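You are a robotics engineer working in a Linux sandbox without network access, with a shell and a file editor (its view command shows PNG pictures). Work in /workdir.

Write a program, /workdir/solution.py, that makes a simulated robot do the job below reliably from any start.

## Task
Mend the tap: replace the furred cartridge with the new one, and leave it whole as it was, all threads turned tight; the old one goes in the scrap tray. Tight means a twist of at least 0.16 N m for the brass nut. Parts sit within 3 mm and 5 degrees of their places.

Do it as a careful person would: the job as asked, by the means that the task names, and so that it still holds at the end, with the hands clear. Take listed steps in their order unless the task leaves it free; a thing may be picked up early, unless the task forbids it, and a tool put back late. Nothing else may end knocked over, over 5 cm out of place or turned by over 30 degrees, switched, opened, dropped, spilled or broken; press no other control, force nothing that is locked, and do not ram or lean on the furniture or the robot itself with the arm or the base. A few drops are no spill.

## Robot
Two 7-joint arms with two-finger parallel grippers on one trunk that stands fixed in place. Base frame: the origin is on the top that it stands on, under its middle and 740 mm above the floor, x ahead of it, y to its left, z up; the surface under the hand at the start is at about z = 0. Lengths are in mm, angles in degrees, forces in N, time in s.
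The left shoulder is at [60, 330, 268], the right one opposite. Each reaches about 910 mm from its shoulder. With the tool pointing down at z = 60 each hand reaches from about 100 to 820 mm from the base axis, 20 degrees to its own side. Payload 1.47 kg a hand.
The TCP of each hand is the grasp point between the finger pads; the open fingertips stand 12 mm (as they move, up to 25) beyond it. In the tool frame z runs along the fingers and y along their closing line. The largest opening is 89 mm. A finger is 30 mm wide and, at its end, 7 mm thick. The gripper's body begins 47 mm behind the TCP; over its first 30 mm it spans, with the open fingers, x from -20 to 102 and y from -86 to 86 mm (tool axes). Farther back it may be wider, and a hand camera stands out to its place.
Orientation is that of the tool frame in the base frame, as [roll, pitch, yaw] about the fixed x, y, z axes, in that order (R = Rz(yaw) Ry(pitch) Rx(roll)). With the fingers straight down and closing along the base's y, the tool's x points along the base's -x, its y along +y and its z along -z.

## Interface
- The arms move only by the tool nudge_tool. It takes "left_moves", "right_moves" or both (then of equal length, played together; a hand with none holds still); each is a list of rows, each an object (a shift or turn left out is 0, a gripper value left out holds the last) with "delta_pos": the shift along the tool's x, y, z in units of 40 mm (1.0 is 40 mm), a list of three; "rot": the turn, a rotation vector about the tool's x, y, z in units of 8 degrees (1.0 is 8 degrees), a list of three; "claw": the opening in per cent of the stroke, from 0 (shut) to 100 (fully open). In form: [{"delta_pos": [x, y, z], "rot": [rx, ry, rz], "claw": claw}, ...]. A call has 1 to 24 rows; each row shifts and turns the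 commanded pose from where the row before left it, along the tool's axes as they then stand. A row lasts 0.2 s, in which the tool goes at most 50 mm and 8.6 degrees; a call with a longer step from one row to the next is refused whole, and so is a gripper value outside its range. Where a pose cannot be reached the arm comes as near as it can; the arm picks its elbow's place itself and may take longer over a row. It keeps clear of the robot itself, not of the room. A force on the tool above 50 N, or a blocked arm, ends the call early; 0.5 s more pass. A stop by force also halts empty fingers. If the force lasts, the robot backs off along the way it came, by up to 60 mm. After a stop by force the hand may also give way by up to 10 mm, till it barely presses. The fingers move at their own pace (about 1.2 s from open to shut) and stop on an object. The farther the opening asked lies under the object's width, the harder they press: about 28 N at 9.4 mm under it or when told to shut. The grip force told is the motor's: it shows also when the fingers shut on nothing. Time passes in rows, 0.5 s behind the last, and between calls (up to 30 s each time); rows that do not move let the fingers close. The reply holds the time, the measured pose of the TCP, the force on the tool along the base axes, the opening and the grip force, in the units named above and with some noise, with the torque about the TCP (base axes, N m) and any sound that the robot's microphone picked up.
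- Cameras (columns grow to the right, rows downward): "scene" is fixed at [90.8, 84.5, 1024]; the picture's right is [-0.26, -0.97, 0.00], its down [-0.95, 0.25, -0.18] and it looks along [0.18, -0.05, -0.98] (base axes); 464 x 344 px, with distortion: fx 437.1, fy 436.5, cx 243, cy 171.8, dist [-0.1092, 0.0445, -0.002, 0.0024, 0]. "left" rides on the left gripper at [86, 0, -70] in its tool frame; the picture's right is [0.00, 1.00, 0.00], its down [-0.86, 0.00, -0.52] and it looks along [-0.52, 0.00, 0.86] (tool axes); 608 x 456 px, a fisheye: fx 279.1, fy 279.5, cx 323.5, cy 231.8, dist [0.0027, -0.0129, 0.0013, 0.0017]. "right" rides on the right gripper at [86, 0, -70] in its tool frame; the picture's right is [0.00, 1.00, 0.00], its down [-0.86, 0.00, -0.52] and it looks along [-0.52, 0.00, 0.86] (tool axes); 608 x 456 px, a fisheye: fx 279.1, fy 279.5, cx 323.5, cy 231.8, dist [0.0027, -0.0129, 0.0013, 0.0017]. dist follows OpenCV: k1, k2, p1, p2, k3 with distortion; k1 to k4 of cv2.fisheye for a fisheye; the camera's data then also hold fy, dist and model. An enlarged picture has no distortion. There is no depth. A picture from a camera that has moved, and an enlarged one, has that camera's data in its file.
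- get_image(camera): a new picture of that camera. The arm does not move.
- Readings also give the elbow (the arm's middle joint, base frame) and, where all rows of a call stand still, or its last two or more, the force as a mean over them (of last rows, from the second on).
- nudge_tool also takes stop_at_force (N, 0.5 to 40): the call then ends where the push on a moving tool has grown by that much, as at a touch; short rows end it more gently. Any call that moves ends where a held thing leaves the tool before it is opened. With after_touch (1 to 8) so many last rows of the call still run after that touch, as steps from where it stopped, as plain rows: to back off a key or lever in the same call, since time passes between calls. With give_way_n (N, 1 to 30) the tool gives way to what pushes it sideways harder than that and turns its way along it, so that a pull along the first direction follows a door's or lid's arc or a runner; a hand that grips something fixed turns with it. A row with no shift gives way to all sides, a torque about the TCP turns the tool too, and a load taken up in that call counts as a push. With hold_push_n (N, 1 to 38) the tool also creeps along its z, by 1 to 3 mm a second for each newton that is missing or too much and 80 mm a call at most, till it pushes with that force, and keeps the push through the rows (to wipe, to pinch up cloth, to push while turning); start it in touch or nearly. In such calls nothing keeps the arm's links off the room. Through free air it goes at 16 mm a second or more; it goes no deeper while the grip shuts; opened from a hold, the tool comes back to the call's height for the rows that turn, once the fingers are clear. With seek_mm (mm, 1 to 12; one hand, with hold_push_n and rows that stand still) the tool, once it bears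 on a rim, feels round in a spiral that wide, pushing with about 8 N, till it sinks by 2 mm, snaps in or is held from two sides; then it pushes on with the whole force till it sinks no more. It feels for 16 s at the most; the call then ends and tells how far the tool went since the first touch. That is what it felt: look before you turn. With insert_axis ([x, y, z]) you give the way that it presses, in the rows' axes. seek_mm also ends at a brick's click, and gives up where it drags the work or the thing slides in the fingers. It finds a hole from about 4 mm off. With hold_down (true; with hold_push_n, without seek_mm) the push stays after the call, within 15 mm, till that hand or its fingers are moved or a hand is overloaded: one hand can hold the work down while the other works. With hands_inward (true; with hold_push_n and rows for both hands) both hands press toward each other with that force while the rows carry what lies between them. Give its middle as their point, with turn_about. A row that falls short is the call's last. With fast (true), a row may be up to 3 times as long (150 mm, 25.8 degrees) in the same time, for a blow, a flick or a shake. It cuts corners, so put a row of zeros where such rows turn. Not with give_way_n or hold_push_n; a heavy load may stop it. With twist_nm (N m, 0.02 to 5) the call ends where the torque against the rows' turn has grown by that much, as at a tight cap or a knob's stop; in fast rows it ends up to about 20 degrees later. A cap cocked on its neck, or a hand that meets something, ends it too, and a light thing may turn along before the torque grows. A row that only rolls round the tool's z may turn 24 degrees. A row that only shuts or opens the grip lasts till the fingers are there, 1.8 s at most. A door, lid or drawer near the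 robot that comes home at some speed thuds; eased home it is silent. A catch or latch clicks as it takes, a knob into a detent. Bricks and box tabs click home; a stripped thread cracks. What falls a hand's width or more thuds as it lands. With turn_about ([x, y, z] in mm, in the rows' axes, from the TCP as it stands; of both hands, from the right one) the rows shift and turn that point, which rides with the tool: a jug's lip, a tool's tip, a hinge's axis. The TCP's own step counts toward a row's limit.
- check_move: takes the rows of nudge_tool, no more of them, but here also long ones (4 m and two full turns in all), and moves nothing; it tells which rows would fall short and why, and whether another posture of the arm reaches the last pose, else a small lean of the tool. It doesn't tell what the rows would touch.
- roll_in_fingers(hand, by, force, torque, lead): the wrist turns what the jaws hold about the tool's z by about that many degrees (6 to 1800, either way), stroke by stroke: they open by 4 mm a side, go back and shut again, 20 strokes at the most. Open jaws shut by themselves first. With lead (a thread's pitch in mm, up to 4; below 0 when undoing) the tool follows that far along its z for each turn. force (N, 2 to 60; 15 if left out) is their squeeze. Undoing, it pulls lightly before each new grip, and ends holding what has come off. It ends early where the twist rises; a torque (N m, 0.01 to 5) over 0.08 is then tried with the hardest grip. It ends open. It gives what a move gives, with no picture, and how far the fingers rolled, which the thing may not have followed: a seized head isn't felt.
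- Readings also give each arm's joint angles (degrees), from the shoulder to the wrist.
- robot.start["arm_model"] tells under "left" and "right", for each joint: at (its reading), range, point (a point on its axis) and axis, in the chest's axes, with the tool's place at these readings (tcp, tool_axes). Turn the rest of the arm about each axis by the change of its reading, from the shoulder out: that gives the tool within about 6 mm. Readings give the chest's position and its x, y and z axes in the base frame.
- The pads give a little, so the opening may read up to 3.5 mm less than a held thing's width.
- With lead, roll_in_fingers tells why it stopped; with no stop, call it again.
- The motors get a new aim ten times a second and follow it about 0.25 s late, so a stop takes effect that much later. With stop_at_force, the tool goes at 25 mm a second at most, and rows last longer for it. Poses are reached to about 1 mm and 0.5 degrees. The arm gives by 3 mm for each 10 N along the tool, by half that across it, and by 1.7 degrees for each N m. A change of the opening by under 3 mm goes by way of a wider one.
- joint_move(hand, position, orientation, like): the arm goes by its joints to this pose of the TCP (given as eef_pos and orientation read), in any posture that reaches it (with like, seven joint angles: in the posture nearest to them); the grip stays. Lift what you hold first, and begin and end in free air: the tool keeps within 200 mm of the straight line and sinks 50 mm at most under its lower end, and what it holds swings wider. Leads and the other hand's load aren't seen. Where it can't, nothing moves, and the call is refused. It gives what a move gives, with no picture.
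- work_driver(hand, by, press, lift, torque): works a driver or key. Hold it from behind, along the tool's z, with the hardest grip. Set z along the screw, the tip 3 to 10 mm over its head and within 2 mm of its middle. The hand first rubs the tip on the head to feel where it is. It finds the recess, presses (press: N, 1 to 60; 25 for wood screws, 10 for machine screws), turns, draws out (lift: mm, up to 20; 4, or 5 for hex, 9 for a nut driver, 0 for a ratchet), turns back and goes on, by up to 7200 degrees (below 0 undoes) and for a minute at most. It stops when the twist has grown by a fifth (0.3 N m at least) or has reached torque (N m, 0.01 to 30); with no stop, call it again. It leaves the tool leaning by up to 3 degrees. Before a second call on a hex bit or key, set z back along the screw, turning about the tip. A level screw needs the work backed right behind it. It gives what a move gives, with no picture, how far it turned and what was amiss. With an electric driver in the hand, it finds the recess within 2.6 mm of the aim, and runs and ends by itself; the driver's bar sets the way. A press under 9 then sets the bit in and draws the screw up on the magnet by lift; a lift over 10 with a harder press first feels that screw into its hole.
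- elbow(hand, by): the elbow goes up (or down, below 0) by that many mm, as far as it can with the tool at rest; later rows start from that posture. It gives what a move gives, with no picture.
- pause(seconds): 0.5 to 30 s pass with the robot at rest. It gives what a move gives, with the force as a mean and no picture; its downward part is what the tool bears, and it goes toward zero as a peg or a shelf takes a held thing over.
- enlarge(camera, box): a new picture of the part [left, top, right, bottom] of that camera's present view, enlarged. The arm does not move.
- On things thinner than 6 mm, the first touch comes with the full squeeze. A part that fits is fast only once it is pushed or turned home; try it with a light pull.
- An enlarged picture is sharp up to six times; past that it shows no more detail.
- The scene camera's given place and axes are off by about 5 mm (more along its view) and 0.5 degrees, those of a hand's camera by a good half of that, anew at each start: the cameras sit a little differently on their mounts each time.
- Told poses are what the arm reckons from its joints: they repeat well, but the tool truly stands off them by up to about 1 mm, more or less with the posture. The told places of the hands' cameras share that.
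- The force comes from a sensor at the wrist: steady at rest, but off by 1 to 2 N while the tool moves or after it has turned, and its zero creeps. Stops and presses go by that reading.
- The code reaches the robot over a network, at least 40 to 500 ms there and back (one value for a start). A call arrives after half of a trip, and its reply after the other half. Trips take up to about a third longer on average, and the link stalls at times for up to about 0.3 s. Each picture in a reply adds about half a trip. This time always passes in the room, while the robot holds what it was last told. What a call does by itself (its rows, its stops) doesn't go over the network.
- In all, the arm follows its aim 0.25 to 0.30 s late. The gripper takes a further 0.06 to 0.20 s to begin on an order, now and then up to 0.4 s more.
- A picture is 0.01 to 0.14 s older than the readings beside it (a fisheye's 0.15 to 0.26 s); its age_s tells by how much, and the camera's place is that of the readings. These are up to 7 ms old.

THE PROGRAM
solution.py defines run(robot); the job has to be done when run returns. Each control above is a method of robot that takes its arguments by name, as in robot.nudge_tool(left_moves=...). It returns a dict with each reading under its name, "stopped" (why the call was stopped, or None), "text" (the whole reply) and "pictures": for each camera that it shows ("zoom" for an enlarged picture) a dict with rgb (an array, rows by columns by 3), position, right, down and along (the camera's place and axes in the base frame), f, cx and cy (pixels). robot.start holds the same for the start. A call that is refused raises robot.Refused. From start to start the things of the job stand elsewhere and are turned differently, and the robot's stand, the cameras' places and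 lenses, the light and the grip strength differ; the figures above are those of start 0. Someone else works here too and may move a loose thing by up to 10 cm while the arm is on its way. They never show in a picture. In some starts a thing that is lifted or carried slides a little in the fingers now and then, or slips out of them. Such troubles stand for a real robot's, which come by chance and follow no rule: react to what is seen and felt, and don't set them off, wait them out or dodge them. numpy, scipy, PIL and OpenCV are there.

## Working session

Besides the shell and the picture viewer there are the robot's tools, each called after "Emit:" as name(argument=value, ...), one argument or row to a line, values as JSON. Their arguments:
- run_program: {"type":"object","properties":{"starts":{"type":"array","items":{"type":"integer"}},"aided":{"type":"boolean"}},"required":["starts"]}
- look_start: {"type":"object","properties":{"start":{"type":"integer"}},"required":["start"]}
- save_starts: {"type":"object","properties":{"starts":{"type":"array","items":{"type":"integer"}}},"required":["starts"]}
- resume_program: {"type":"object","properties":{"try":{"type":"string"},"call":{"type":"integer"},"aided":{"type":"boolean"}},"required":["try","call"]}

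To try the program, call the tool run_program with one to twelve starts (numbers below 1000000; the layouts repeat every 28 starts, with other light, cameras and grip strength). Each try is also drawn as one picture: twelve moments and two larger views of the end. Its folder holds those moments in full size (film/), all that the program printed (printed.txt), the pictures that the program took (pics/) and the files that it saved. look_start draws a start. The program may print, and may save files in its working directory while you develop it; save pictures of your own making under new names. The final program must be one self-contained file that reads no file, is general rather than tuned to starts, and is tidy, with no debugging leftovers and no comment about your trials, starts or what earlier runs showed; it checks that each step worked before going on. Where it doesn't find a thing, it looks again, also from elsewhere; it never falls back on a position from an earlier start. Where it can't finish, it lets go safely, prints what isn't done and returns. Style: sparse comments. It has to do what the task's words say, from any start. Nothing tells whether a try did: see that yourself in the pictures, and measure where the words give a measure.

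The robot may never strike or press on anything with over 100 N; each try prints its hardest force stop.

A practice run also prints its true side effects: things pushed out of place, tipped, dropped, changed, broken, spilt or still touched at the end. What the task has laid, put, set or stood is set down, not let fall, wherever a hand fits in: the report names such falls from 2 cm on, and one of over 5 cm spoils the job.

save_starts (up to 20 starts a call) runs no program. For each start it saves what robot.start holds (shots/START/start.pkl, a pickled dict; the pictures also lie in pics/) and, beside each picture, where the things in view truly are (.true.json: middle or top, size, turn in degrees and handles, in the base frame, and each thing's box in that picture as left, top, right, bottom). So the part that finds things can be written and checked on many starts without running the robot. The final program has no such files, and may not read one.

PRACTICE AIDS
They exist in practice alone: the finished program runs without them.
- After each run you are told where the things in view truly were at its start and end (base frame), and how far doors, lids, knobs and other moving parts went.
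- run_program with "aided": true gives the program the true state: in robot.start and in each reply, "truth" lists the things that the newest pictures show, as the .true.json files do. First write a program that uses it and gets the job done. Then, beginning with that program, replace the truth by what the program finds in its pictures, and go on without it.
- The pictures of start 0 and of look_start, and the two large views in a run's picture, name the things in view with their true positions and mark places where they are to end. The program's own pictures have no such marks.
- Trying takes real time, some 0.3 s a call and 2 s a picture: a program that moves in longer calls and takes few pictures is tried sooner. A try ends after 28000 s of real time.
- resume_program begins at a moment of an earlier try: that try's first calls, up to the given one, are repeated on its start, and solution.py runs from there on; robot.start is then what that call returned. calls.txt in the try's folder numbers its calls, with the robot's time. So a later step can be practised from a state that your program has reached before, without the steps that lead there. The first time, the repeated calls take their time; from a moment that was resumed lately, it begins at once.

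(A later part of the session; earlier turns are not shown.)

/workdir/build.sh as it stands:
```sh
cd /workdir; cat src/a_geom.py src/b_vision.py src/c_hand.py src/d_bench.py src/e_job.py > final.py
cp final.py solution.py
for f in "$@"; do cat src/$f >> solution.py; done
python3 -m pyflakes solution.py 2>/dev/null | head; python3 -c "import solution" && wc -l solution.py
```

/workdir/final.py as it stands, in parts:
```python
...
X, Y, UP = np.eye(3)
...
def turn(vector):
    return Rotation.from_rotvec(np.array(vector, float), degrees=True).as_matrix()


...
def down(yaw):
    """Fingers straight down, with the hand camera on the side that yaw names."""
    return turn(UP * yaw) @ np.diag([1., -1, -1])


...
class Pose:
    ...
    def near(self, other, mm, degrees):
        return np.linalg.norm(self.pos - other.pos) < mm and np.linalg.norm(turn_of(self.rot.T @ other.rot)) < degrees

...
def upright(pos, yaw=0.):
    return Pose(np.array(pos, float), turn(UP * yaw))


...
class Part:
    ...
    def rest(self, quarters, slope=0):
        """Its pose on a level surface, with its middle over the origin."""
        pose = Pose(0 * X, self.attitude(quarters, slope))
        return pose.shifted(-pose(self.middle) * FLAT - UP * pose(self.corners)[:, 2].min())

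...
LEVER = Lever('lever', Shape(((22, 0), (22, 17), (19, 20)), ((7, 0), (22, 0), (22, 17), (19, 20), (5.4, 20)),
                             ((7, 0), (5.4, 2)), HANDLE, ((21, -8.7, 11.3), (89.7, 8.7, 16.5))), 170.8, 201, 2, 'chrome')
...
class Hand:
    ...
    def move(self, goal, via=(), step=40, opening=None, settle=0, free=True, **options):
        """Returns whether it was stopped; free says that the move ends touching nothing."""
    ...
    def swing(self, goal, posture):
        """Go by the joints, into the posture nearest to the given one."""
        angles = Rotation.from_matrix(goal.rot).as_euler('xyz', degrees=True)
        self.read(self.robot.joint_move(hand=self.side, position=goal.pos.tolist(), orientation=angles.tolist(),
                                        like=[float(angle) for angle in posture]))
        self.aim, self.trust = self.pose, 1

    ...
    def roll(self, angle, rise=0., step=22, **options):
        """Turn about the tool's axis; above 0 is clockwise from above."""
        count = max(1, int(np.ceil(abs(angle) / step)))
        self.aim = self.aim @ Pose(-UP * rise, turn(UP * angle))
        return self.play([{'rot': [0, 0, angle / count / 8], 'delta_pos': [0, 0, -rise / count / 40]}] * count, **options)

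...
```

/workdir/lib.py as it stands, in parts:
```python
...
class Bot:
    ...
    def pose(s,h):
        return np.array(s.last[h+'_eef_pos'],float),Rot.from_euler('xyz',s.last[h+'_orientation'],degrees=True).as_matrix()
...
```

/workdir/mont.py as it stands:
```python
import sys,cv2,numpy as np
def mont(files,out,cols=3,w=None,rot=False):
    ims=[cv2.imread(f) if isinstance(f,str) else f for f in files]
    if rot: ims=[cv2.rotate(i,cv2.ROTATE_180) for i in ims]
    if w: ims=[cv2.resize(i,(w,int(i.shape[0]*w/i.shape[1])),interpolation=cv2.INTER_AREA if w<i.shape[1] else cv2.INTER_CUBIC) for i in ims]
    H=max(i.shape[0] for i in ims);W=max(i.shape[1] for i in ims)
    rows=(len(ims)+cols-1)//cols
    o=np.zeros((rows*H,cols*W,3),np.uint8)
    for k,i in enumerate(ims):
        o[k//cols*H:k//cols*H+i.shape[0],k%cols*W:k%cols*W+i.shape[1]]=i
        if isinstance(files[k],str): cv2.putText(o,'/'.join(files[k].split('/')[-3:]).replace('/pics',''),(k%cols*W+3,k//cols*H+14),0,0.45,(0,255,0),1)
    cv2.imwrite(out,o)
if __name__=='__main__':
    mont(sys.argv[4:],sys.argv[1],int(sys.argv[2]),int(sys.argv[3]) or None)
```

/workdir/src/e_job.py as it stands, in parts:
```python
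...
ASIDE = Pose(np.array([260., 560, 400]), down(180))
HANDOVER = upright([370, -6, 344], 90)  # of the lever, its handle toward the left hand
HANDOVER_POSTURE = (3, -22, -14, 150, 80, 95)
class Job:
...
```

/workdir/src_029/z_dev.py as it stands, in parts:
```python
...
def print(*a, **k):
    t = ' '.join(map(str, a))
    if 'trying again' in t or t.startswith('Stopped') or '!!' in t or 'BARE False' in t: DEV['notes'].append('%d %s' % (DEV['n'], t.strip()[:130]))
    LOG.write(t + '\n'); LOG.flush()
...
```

View /workdir/v/a.png

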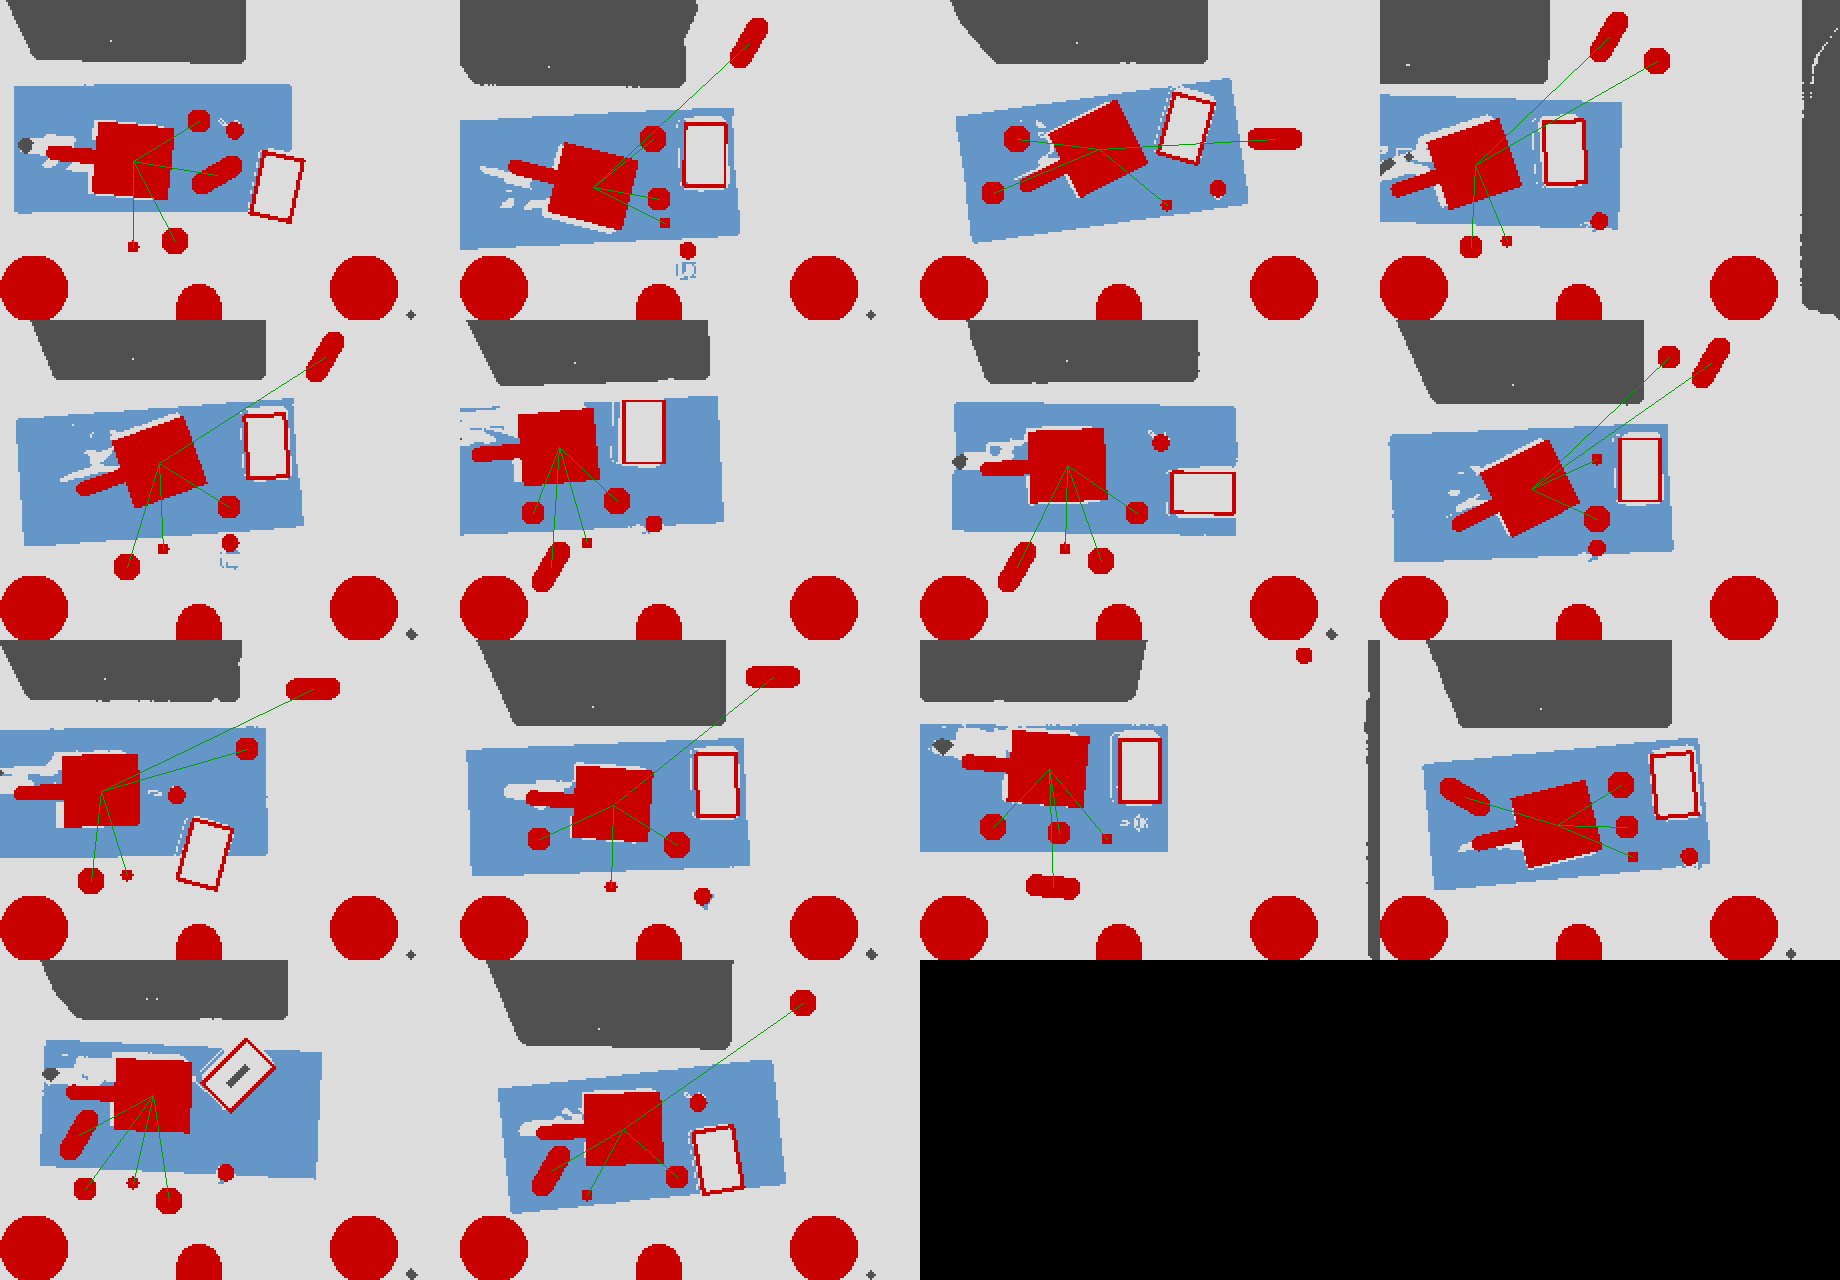

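```bash
cd /workdir && cp src_029/e_job.py /tmp/old_e.py && W=250 sh show.sh 030_start121 100 120 | cut -c1-200; W=250 sh show.sh 030_start112 251 293 | cut -c1-160; ls runs/030_start121/pics | grep right.png | tail -9 | tr '\n' ' '; ls runs/030_start112/pics | grep png | tail -36 | tr '\n' ' '
```

```text
100 195.7 r [ 312.6 -103. 187.4] e [ -5.24 162.93 50.04] yaw 85.9 lean 0.2 F [-0.3 0.1 0.1] M [-0.02 -0.05 0. ] w 0.0 J7 -44 
lever off 1: it slipped out of the fingers; trying again
## let_go cpu 19
101 197.3 r [ 312.6 -103. 187.3] e [ 0. 0. -0.1] yaw 85.9 lean 0.2 F [-0.1 -0.1 0. ] M [ 0.01 -0.02 0. ] w 60.1 J7 -44 
102 199.1 r [ 313. -103.2 245.5] e [ 0.4 -0.2 0.11] yaw 85.9 lean 0.1 F [ 0. 0.1 -0.1] M [-0.01 0.02 -0.01] w 60.1 J7 -44 
## search lever cpu 19
103 202.8 r [ 329.4 -219.7 400. ] e [-0.6 0.3 0. ] yaw 164.6 lean 20.2 F [-0.8 -0.5 -0.8] M [ 0.08 -0.07 -0.03] w 88.9 J7 -136 
 fit n=105 pos [ 319.28 -141.54 20.78] lean 173.7 yaw -78.8 match 0.39
 fit n=105 pos [ 317.48 -143.46 50.5 ] lean 176.8 yaw -79.5 match 0.35
 fit n=105 pos [ 317.78 -143.68 34.17] lean 163.6 yaw -80.2 match 0.63
107 215.4 r [ 320.1 -184.7 141.7] e [ 0.11 -0.32 0.13] yaw 99.8 lean 16.7 F [-0.3 0.1 0.2] M [-0.02 -0.04 0.01] w 34.1 J7 -49 
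 fit n=108 pos [ 318.71 -143.74 36.25] lean 164.1 yaw -80.2 match 0.66
 fit n=108 pos [ 318.71 -143.74 36.25] lean 164.1 yaw -80.2 match 0.66
 fit n=108 pos [ 320.39 -148.56 19.76] lean 17.6 yaw -79.9 match 0.37
 fit n=108 pos [ 318.71 -143.74 36.23] lean 164.1 yaw -80.2 match 0.66
 SEEN lever [ 325.26 -178.42 35.73] yaw -80.2 lean 164.1 true [325.0, -178.0, 37.0] yaw 100.0 tilt 163 @215
## take lever cpu 31
109 220.2 r [ 317.1 -166.7 141.5] e [-0.21 0.12 -0.11] yaw 99.7 lean 16.2 F [-0.2 -0.3 -0.2] M [ 0.03 -0.05 0.01] w 34.1 J7 -47 
110 224.6 r [ 325.5 -189.1 58.6] e [-0.56 -0.02 0.93] yaw 99.7 lean 16.2 F [-0.1 0.4 0.9] M [ 0.02 -0.01 0.01] w 34.1 J7 -42 
111 226.3 r [ 326.1 -188.8 59.5] e [0.18 0.28 1.6 ] yaw 99.8 lean 16.0 F [1. 0.7 1.8] M [-0.01 0.04 -0.03] w 17.9 J7 -43 
## park lever cpu 31
113 232.4 r [ 322. -211.7 145.4] e [0.41 3.72 3.27] yaw -63.5 lean 4.1 F [ 0.5 0.4 -0.7] M [-0.02 0.1 0. ] w 17.9 J7 82 
114 234.8 r [ 321.6 -215.7 143. ] e [ 0.01 -0.28 0.87] yaw -94.2 lean 0.2 F [-0.1 0.5 -0.8] M [-0.04 -0.01 0.01] w 17.9 J7 108 
 BARE False (array([ 432., -240., 0.]), 62.738192604276705)
117 238.7 r [ 201.6 -311. 251.4] e [0.01 0.42 1.27] yaw -94.2 lean 0.2 F [ 0.3 0.4 -1.2] M [-0.01 0.04 0. ] w 17.9 J7 99 
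 BARE False (array([ 312., -336., 0.]), 62.738192604276705)
120 242.8 r [ 321.4 -323.5 143.1] e [-0.19 -0.08 0.97] yaw -94.1 lean 0.2 F [ 0.3 0.2 -0.9] M [0.01 0.05 0.01] w 17.9 J7 96 
 BARE False (array([ 432., -348., 0.]), 62.738192604276705)
251 584.8 r [277.2 -34.9 226.1] e [ 11.02 -145.26 -20. ] yaw 84.7 lean 0.0 F [0.2 0. 0.2] M [0.01 0.02 0. ] w 49.3 J7 -29 heard: thud
!! drop mount lever [277.2 -34.9 226.1]
252 586.0 r [277.3 -35.4 225.9] e [ 11.12 -145.76 -20.2 ] yaw 84.6 lean 0.1 F [0. 0. 0.1] M [0. 0. 0.] w 49.3 J7 -29 
253 587.8 r [277.3 -35.3 225.9] e [ 11.12 -145.66 -20.2 ] yaw 84.6 lean 0.1 F [-0.1 0. 0.3] M [ 0. -0.02 0. ] w 0.0 J7 -29 
lever on 2: it slipped out of the fingers; trying again
## let_go cpu 84
254 589.7 r [277.3 -35.3 225.8] e [ 0. 0. -0.1] yaw 84.6 lean 0.1 F [-0.1 -0.2 0.2] M [ 0.02 -0.01 0. ] w 59.5 J7 -29 
255 591.2 r [276.9 -35.5 245.7] e [-0.4 -0.2 0.37] yaw 84.6 lean 0.1 F [ 0.1 -0.1 0.1] M [0. 0.01 0. ] w 59.5 J7 -29 
## search lever cpu 84
256 595.0 r [330.2 59.8 399.4] e [ 0.2 -0.2 -0.6] yaw 165.2 lean 20.1 F [3.2 1.7 0.2] M [-0.24 0.45 0.13] w 88.8 J7 -119 
261 632.6 r [ 330. -220. 400.1] e [0. 0. 0.1] yaw 165.2 lean 20.1 F [3.3 1.5 0.2] M [-0.21 0.46 0.13] w 88.8 J7 -136 
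266 684.2 r [332.4 -34.3 399.6] e [-0.01 0.38 -0.4 ] yaw 165.1 lean 20.1 F [2.8 1.4 0.3] M [-0.2 0.39 0.11] w 88.8 J7 -124 
271 712.1 r [260. -80.3 399.7] e [ 0. -0.3 -0.3] yaw 165.1 lean 20.1 F [ 3.5 1.4 -0.1] M [-0.19 0.5 0.12] w 88.8 J7 -117 
276 736.2 r [399.9 -79.5 399.9] e [-0.1 0.5 -0.1] yaw 165.1 lean 20.1 F [3. 1.5 0.1] M [-0.22 0.42 0.11] w 88.8 J7 -136 
 fit n=279 pos [287.61 -80.32 14.46] lean 91.6 yaw -138.9 match 0.37
 fit n=279 pos [ 232.79 -125.87 54.9 ] lean 91.0 yaw 38.8 match 0.36
 fit n=279 pos [ 230.34 -127.76 45.72] lean 91.0 yaw 38.9 match 0.40
281 782.9 r [298.8 165.6 399.7] e [-0.06 0.18 -0.3 ] yaw 165.0 lean 20.0 F [2.7 1.3 0. ] M [-0.17 0.38 0.1 ] w 88.8 J7 -110 
286 818.3 r [ 401.1 -380.1 400.3] e [ 1.1 -0.1 0.3] yaw 165.0 lean 20.1 F [ 3.1 1.4 -0.1] M [-0.21 0.44 0.12] w 88.8 J7 -164 
Stopped: the lever was not found. Not done: lever on 2
## let_go cpu 314
291 853.0 r [ 401.1 -379.9 400.2] e [0.83 0.12 0.12] yaw 165.0 lean 20.1 F [ 2.9 1.8 -0.3] M [-0.26 0.42 0.13] w 88.8 J7 -164 
292 853.9 r [ 401.1 -379.9 400.3] e [0.83 0.12 0.23] yaw 165.0 lean 20.1 F [ 2.9 1.7 -0.3] M [-0.25 0.42 0.13] w 88.8 J7 -164 
293 854.9 r [ 401.1 -379.9 400.3] e [0.62 0.09 0.17] yaw 165.0 lean 20.1 F [ 2.9 1.7 -0.3] M [-0.25 0.41 0.13] w 88.8 J7 -164 
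145_right.png 148_right.png 152_right.png 155_right.png 158_right.png 162_right.png 165_right.png 168_right.png 172_right.png 253_zoom.png 258_zoom.png 265_right.png 267_zoom.png 274_zoom.png 280_right.png 283_zoom.png 289_zoom.png 301_right.png 302_zoom.png 303_zoom.png 304_zoom.png 307_right.png 308_zoom.png 309_zoom.png 310_zoom.png 313_right.png 314_zoom.png 315_zoom.png 316_zoom.png 319_right.png 320_zoom.png 321_zoom.png 322_zoom.png 324_right.png 325_zoom.png 326_zoom.png 328_zoom.png 330_right.png 331_zoom.png 332_zoom.png 334_zoom.png 336_right.png 337_zoom.png 338_zoom.png 339_zoom.png 
```

```bash
cd /workdir && P=runs/030_start112/pics; python3 mont.py v/a.png 4 460 runs/030_start119/pics/253_right.png runs/030_start119/pics/256_right.png runs/030_start121/pics/145_right.png runs/030_start121/pics/148_right.png $P/301_right.png $P/302_zoom.png $P/303_zoom.png $P/304_zoom.png $P/307_right.png $P/308_zoom.png $P/309_zoom.png $P/310_zoom.png
```

```text
(no output)
```

View /workdir/v/a.png

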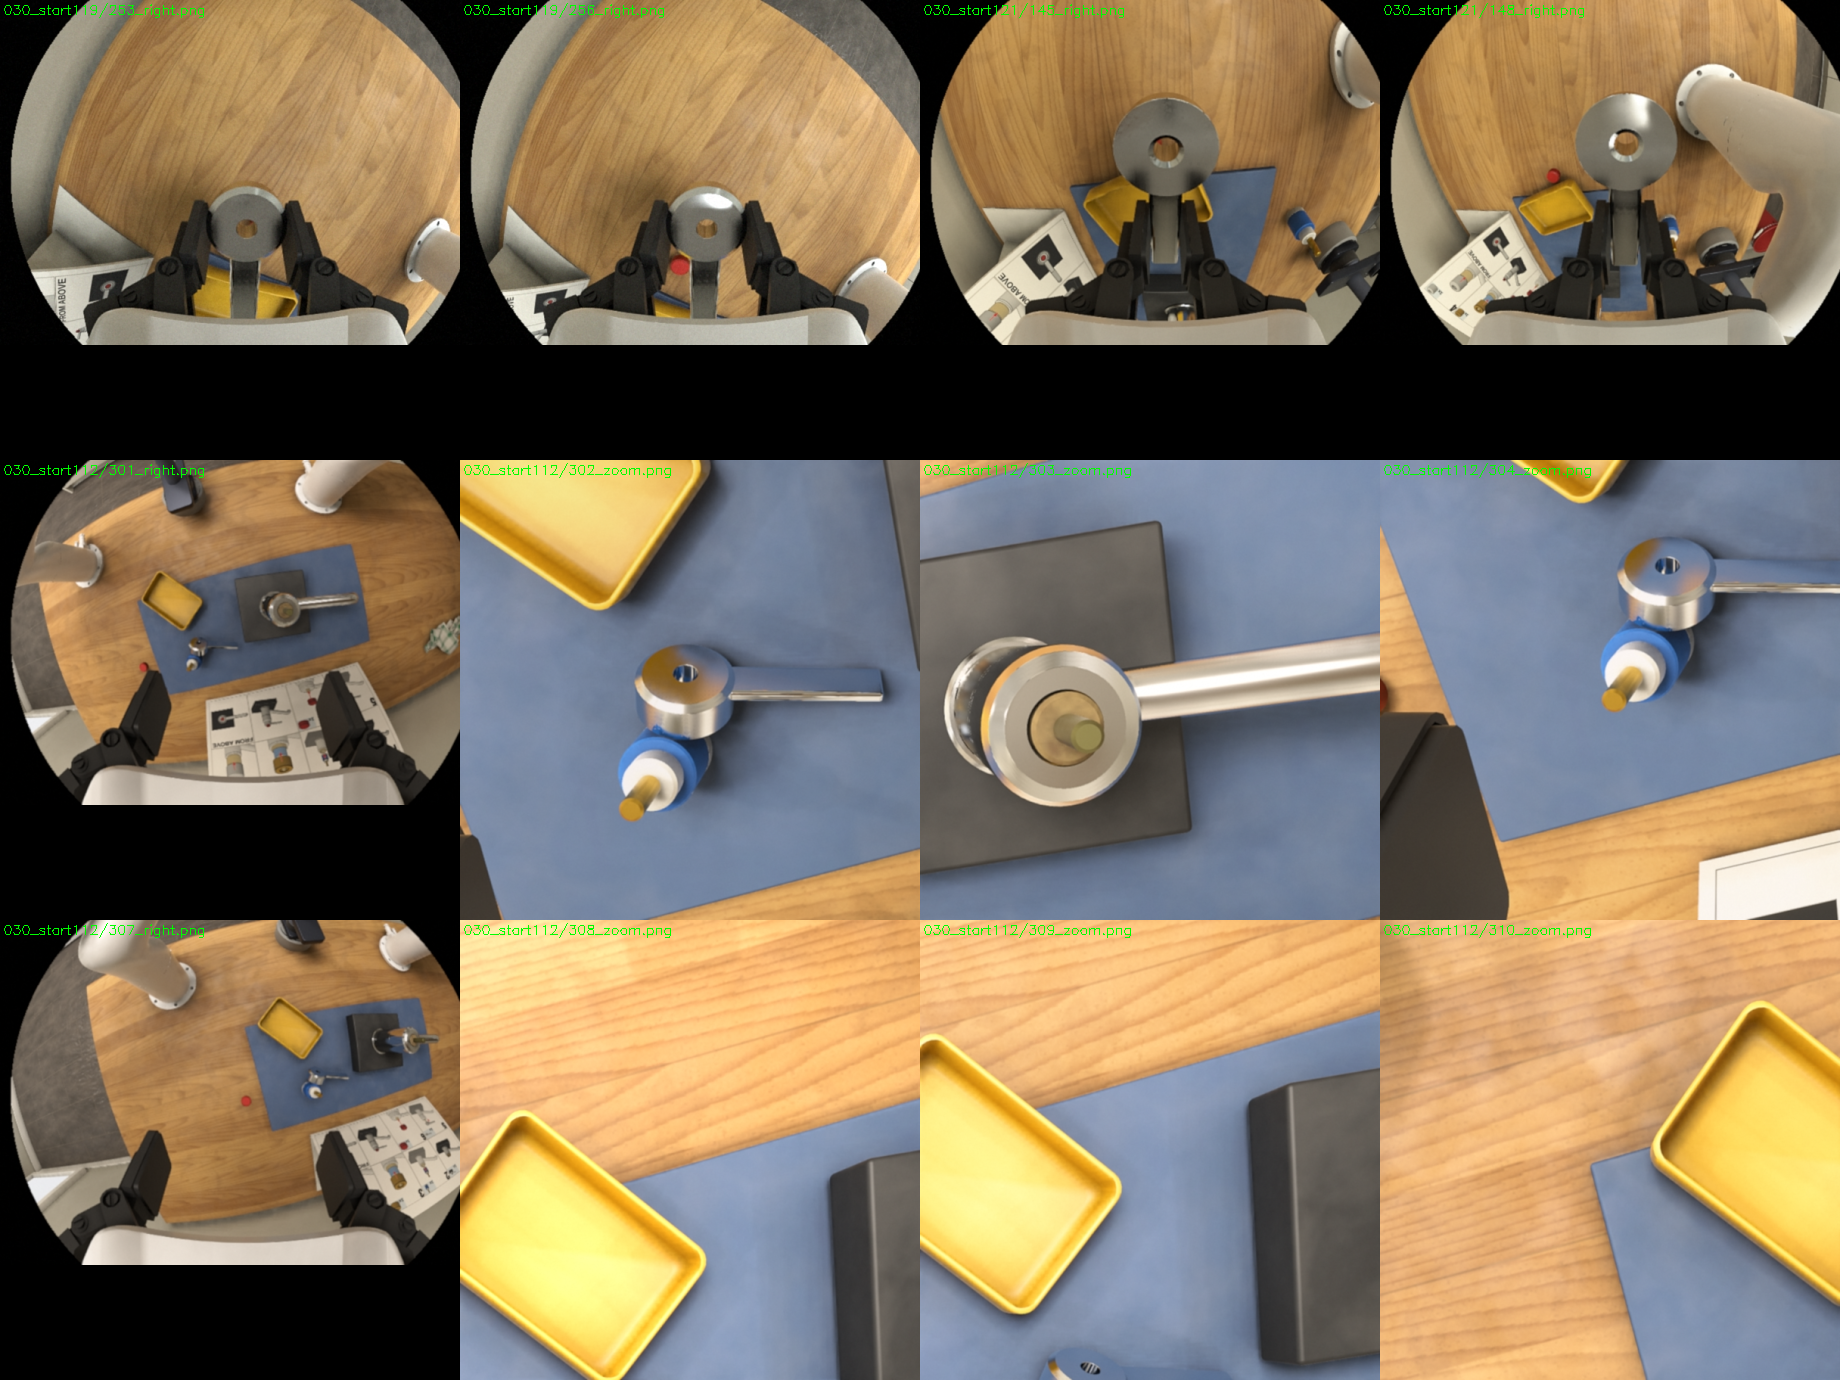

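```bash
cd /workdir && cat > src/x_hand.py <<'EOF'

def run(robot):
    np.set_printoptions(precision=1, suppress=True)
    job = Job(robot); hand, spare = job.hand, job.spare
    spare.move(ASIDE); posture = spare.joints
    for name, tool in (('away', Pose(np.array([330., -250, 385]), down(-90))), ('vertical', Pose(np.array([369., -36, 385]), down(-90))),
                       ('lean+', Pose(np.array([369., -36, 385]), down(-90) @ turn(20 * Y)))):
        hand.move(tool, settle=1); print(name, hand.pose.pos, hand.joints)
        for q in (1, 3):
            lever = HANDOVER @ LEVER.rest(q)
            handle = lever @ Pose(np.array([74, 0, 14]), turn(-90 * Y))
            back = upright(-70 * UP)
            try:
                spare.swing(handle @ back, (*HANDOVER_POSTURE, 90 * q - 129)); print(' q', q, 'direct', spare.pose.pos, spare.joints)
            except robot.Refused as e:
                print(' q', q, 'refused', e)
                try:
                    spare.swing(handle @ back @ upright(0 * X, 90 * q - 180), (*HANDOVER_POSTURE, 51)); print('   via', spare.pose.pos, spare.joints)
                    print('   roll', spare.roll(180 - 90 * q), spare.pose.near(handle @ back, 4, 4), spare.joints)
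                except robot.Refused as e:
                    print('   refused too', e); continue
            print('   in', spare.move(handle, step=20), spare.pose.pos, spare.joints)
            print('   roll', spare.roll(90 * q), spare.joints, spare.pose.rot[:, 0])
            spare.move(spare.aim @ back); spare.swing(ASIDE, posture)
EOF
sh build.sh x_hand.py
```

```text
1468 solution.py
```

Emit:
run_program(
  starts=[114],
  aided=true,
)

```text
start 114: the program ran to its end; ended at 104 s after 35 calls; force stops 0; side effects: none; picture: runs/031_start114/film.png
truly, at the start (base frame, mm): mixer tap middle [318.0, 83.0, 72.0], turned -62.0 degrees; new cartridge middle [261.0, -198.0, 50.0], turned 48.0 degrees; chrome shroud middle [341.0, 41.0, 146.0], turned -62.0 degrees; tap lever middle [325.0, 71.0, 181.0], turned -62.0 degrees; lever cap middle [341.0, 41.0, 198.0], turned -62.0 degrees; scrap tray top [388.0, -137.0, 12.0], turned 74.0 degrees; blue work board middle [325.0, 30.0, 4.0], turned -82.0 degrees; mixer tap leaflet middle [615.0, 30.0, 133.0], turned -90.0 degrees; scrap tray middle [388.0, -137.0, 22.0], turned 74.0 degrees
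truly, at the end (base frame, mm): mixer tap middle [318.0, 83.0, 72.0], turned -62.0 degrees; new cartridge middle [261.0, -198.0, 50.0], turned 48.0 degrees; chrome shroud middle [341.0, 41.0, 146.0], turned -62.0 degrees; tap lever middle [325.0, 71.0, 181.0], turned -62.0 degrees; lever cap middle [341.0, 41.0, 198.0], turned -62.0 degrees; scrap tray top [388.0, -137.0, 12.0], turned 74.0 degrees; scrap tray middle [388.0, -137.0, 22.0], turned 74.0 degrees; blue work board middle [325.0, 30.0, 4.0], turned -82.0 degrees; mixer tap leaflet middle [615.0, 30.0, 133.0], turned -90.0 degrees
away [ 329.8 -250.8  386.8] [-10.2 -38.8  16.3 122.6  10.3  94.9  93.7]
 q 1 direct [374.8 104.6 365.8] [  6.6 -23.  -10.  150.1  85.5  89.7 -37.3]
   in False [372.9  33.3 366. ] [ 12.7 -22.   -1.4 149.5  96.7  80.7 -38.2]
   roll False [  11.3  -22.    -0.2  149.5   96.8   81.2 -128.4] [-0.  0.  1.]
 q 3 direct [365.8 104.2 366. ] [  7.2 -25.1 -10.5 151.7  85.1  89.2 143. ]
   in False [366.2  34.  366.1] [ 13.4 -23.5  -1.8 150.6  96.6  80.3 142.2]
   roll False [   7.4  -23.5    3.3  150.7   97.3   82.6 -128. ] [-0.  0.  1.]
vertical [368.3 -35.9 384.9] [-10.5 -13.9  46.4 100.6   9.9  89.3 124.6]
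 q 1 direct [373.8 103.7 365.7] [  6.2 -22.8  -9.5 150.1  85.5  90.  -37.4]
   in False [374.5  34.7 366.1] [ 12.2 -21.9  -1.2 149.4  96.6  80.8 -38.2]
   roll False [  10.8  -22.     0.   149.4   96.7   81.2 -128. ] [0. 0. 1.]
 q 3 direct [366.2 104.3 365.6] [  7.7 -24.9 -10.9 151.6  85.   89.1 142.9]
   in False [365.2  33.8 366.3] [ 13.8 -23.7  -2.1 150.8  96.5  80.1 142.2]
   roll False [   7.8  -23.8    3.   150.6   97.1   82.2 -127.2] [-0. -0.  1.]
lean+ [368.8 -35.6 385.2] [ -4.3   7.5  60.8  85.3 -18.1 107.3 144.3]
 q 1 direct [374.3 104.3 366.2] [  6.7 -23.  -10.  150.   85.3  89.7 -37.1]
   in False [373.6  33.3 365.8] [ 12.8 -21.9  -1.4 149.4  96.6  80.6 -38. ]
   roll False [  11.3  -21.6   -0.3  149.3   96.7   81.4 -128.6] [-0.  0.  1.]
 q 3 direct [366.  104.2 365.8] [  7.1 -25.2 -10.4 151.8  85.2  89.  143.2]
   in False [365.8  34.1 366.2] [ 13.3 -23.4  -1.8 150.5  96.3  80.5 142.3]
   roll False [   7.5  -23.6    3.2  150.6   97.2   82.6 -127.9] [-0. -0.  1.]
```

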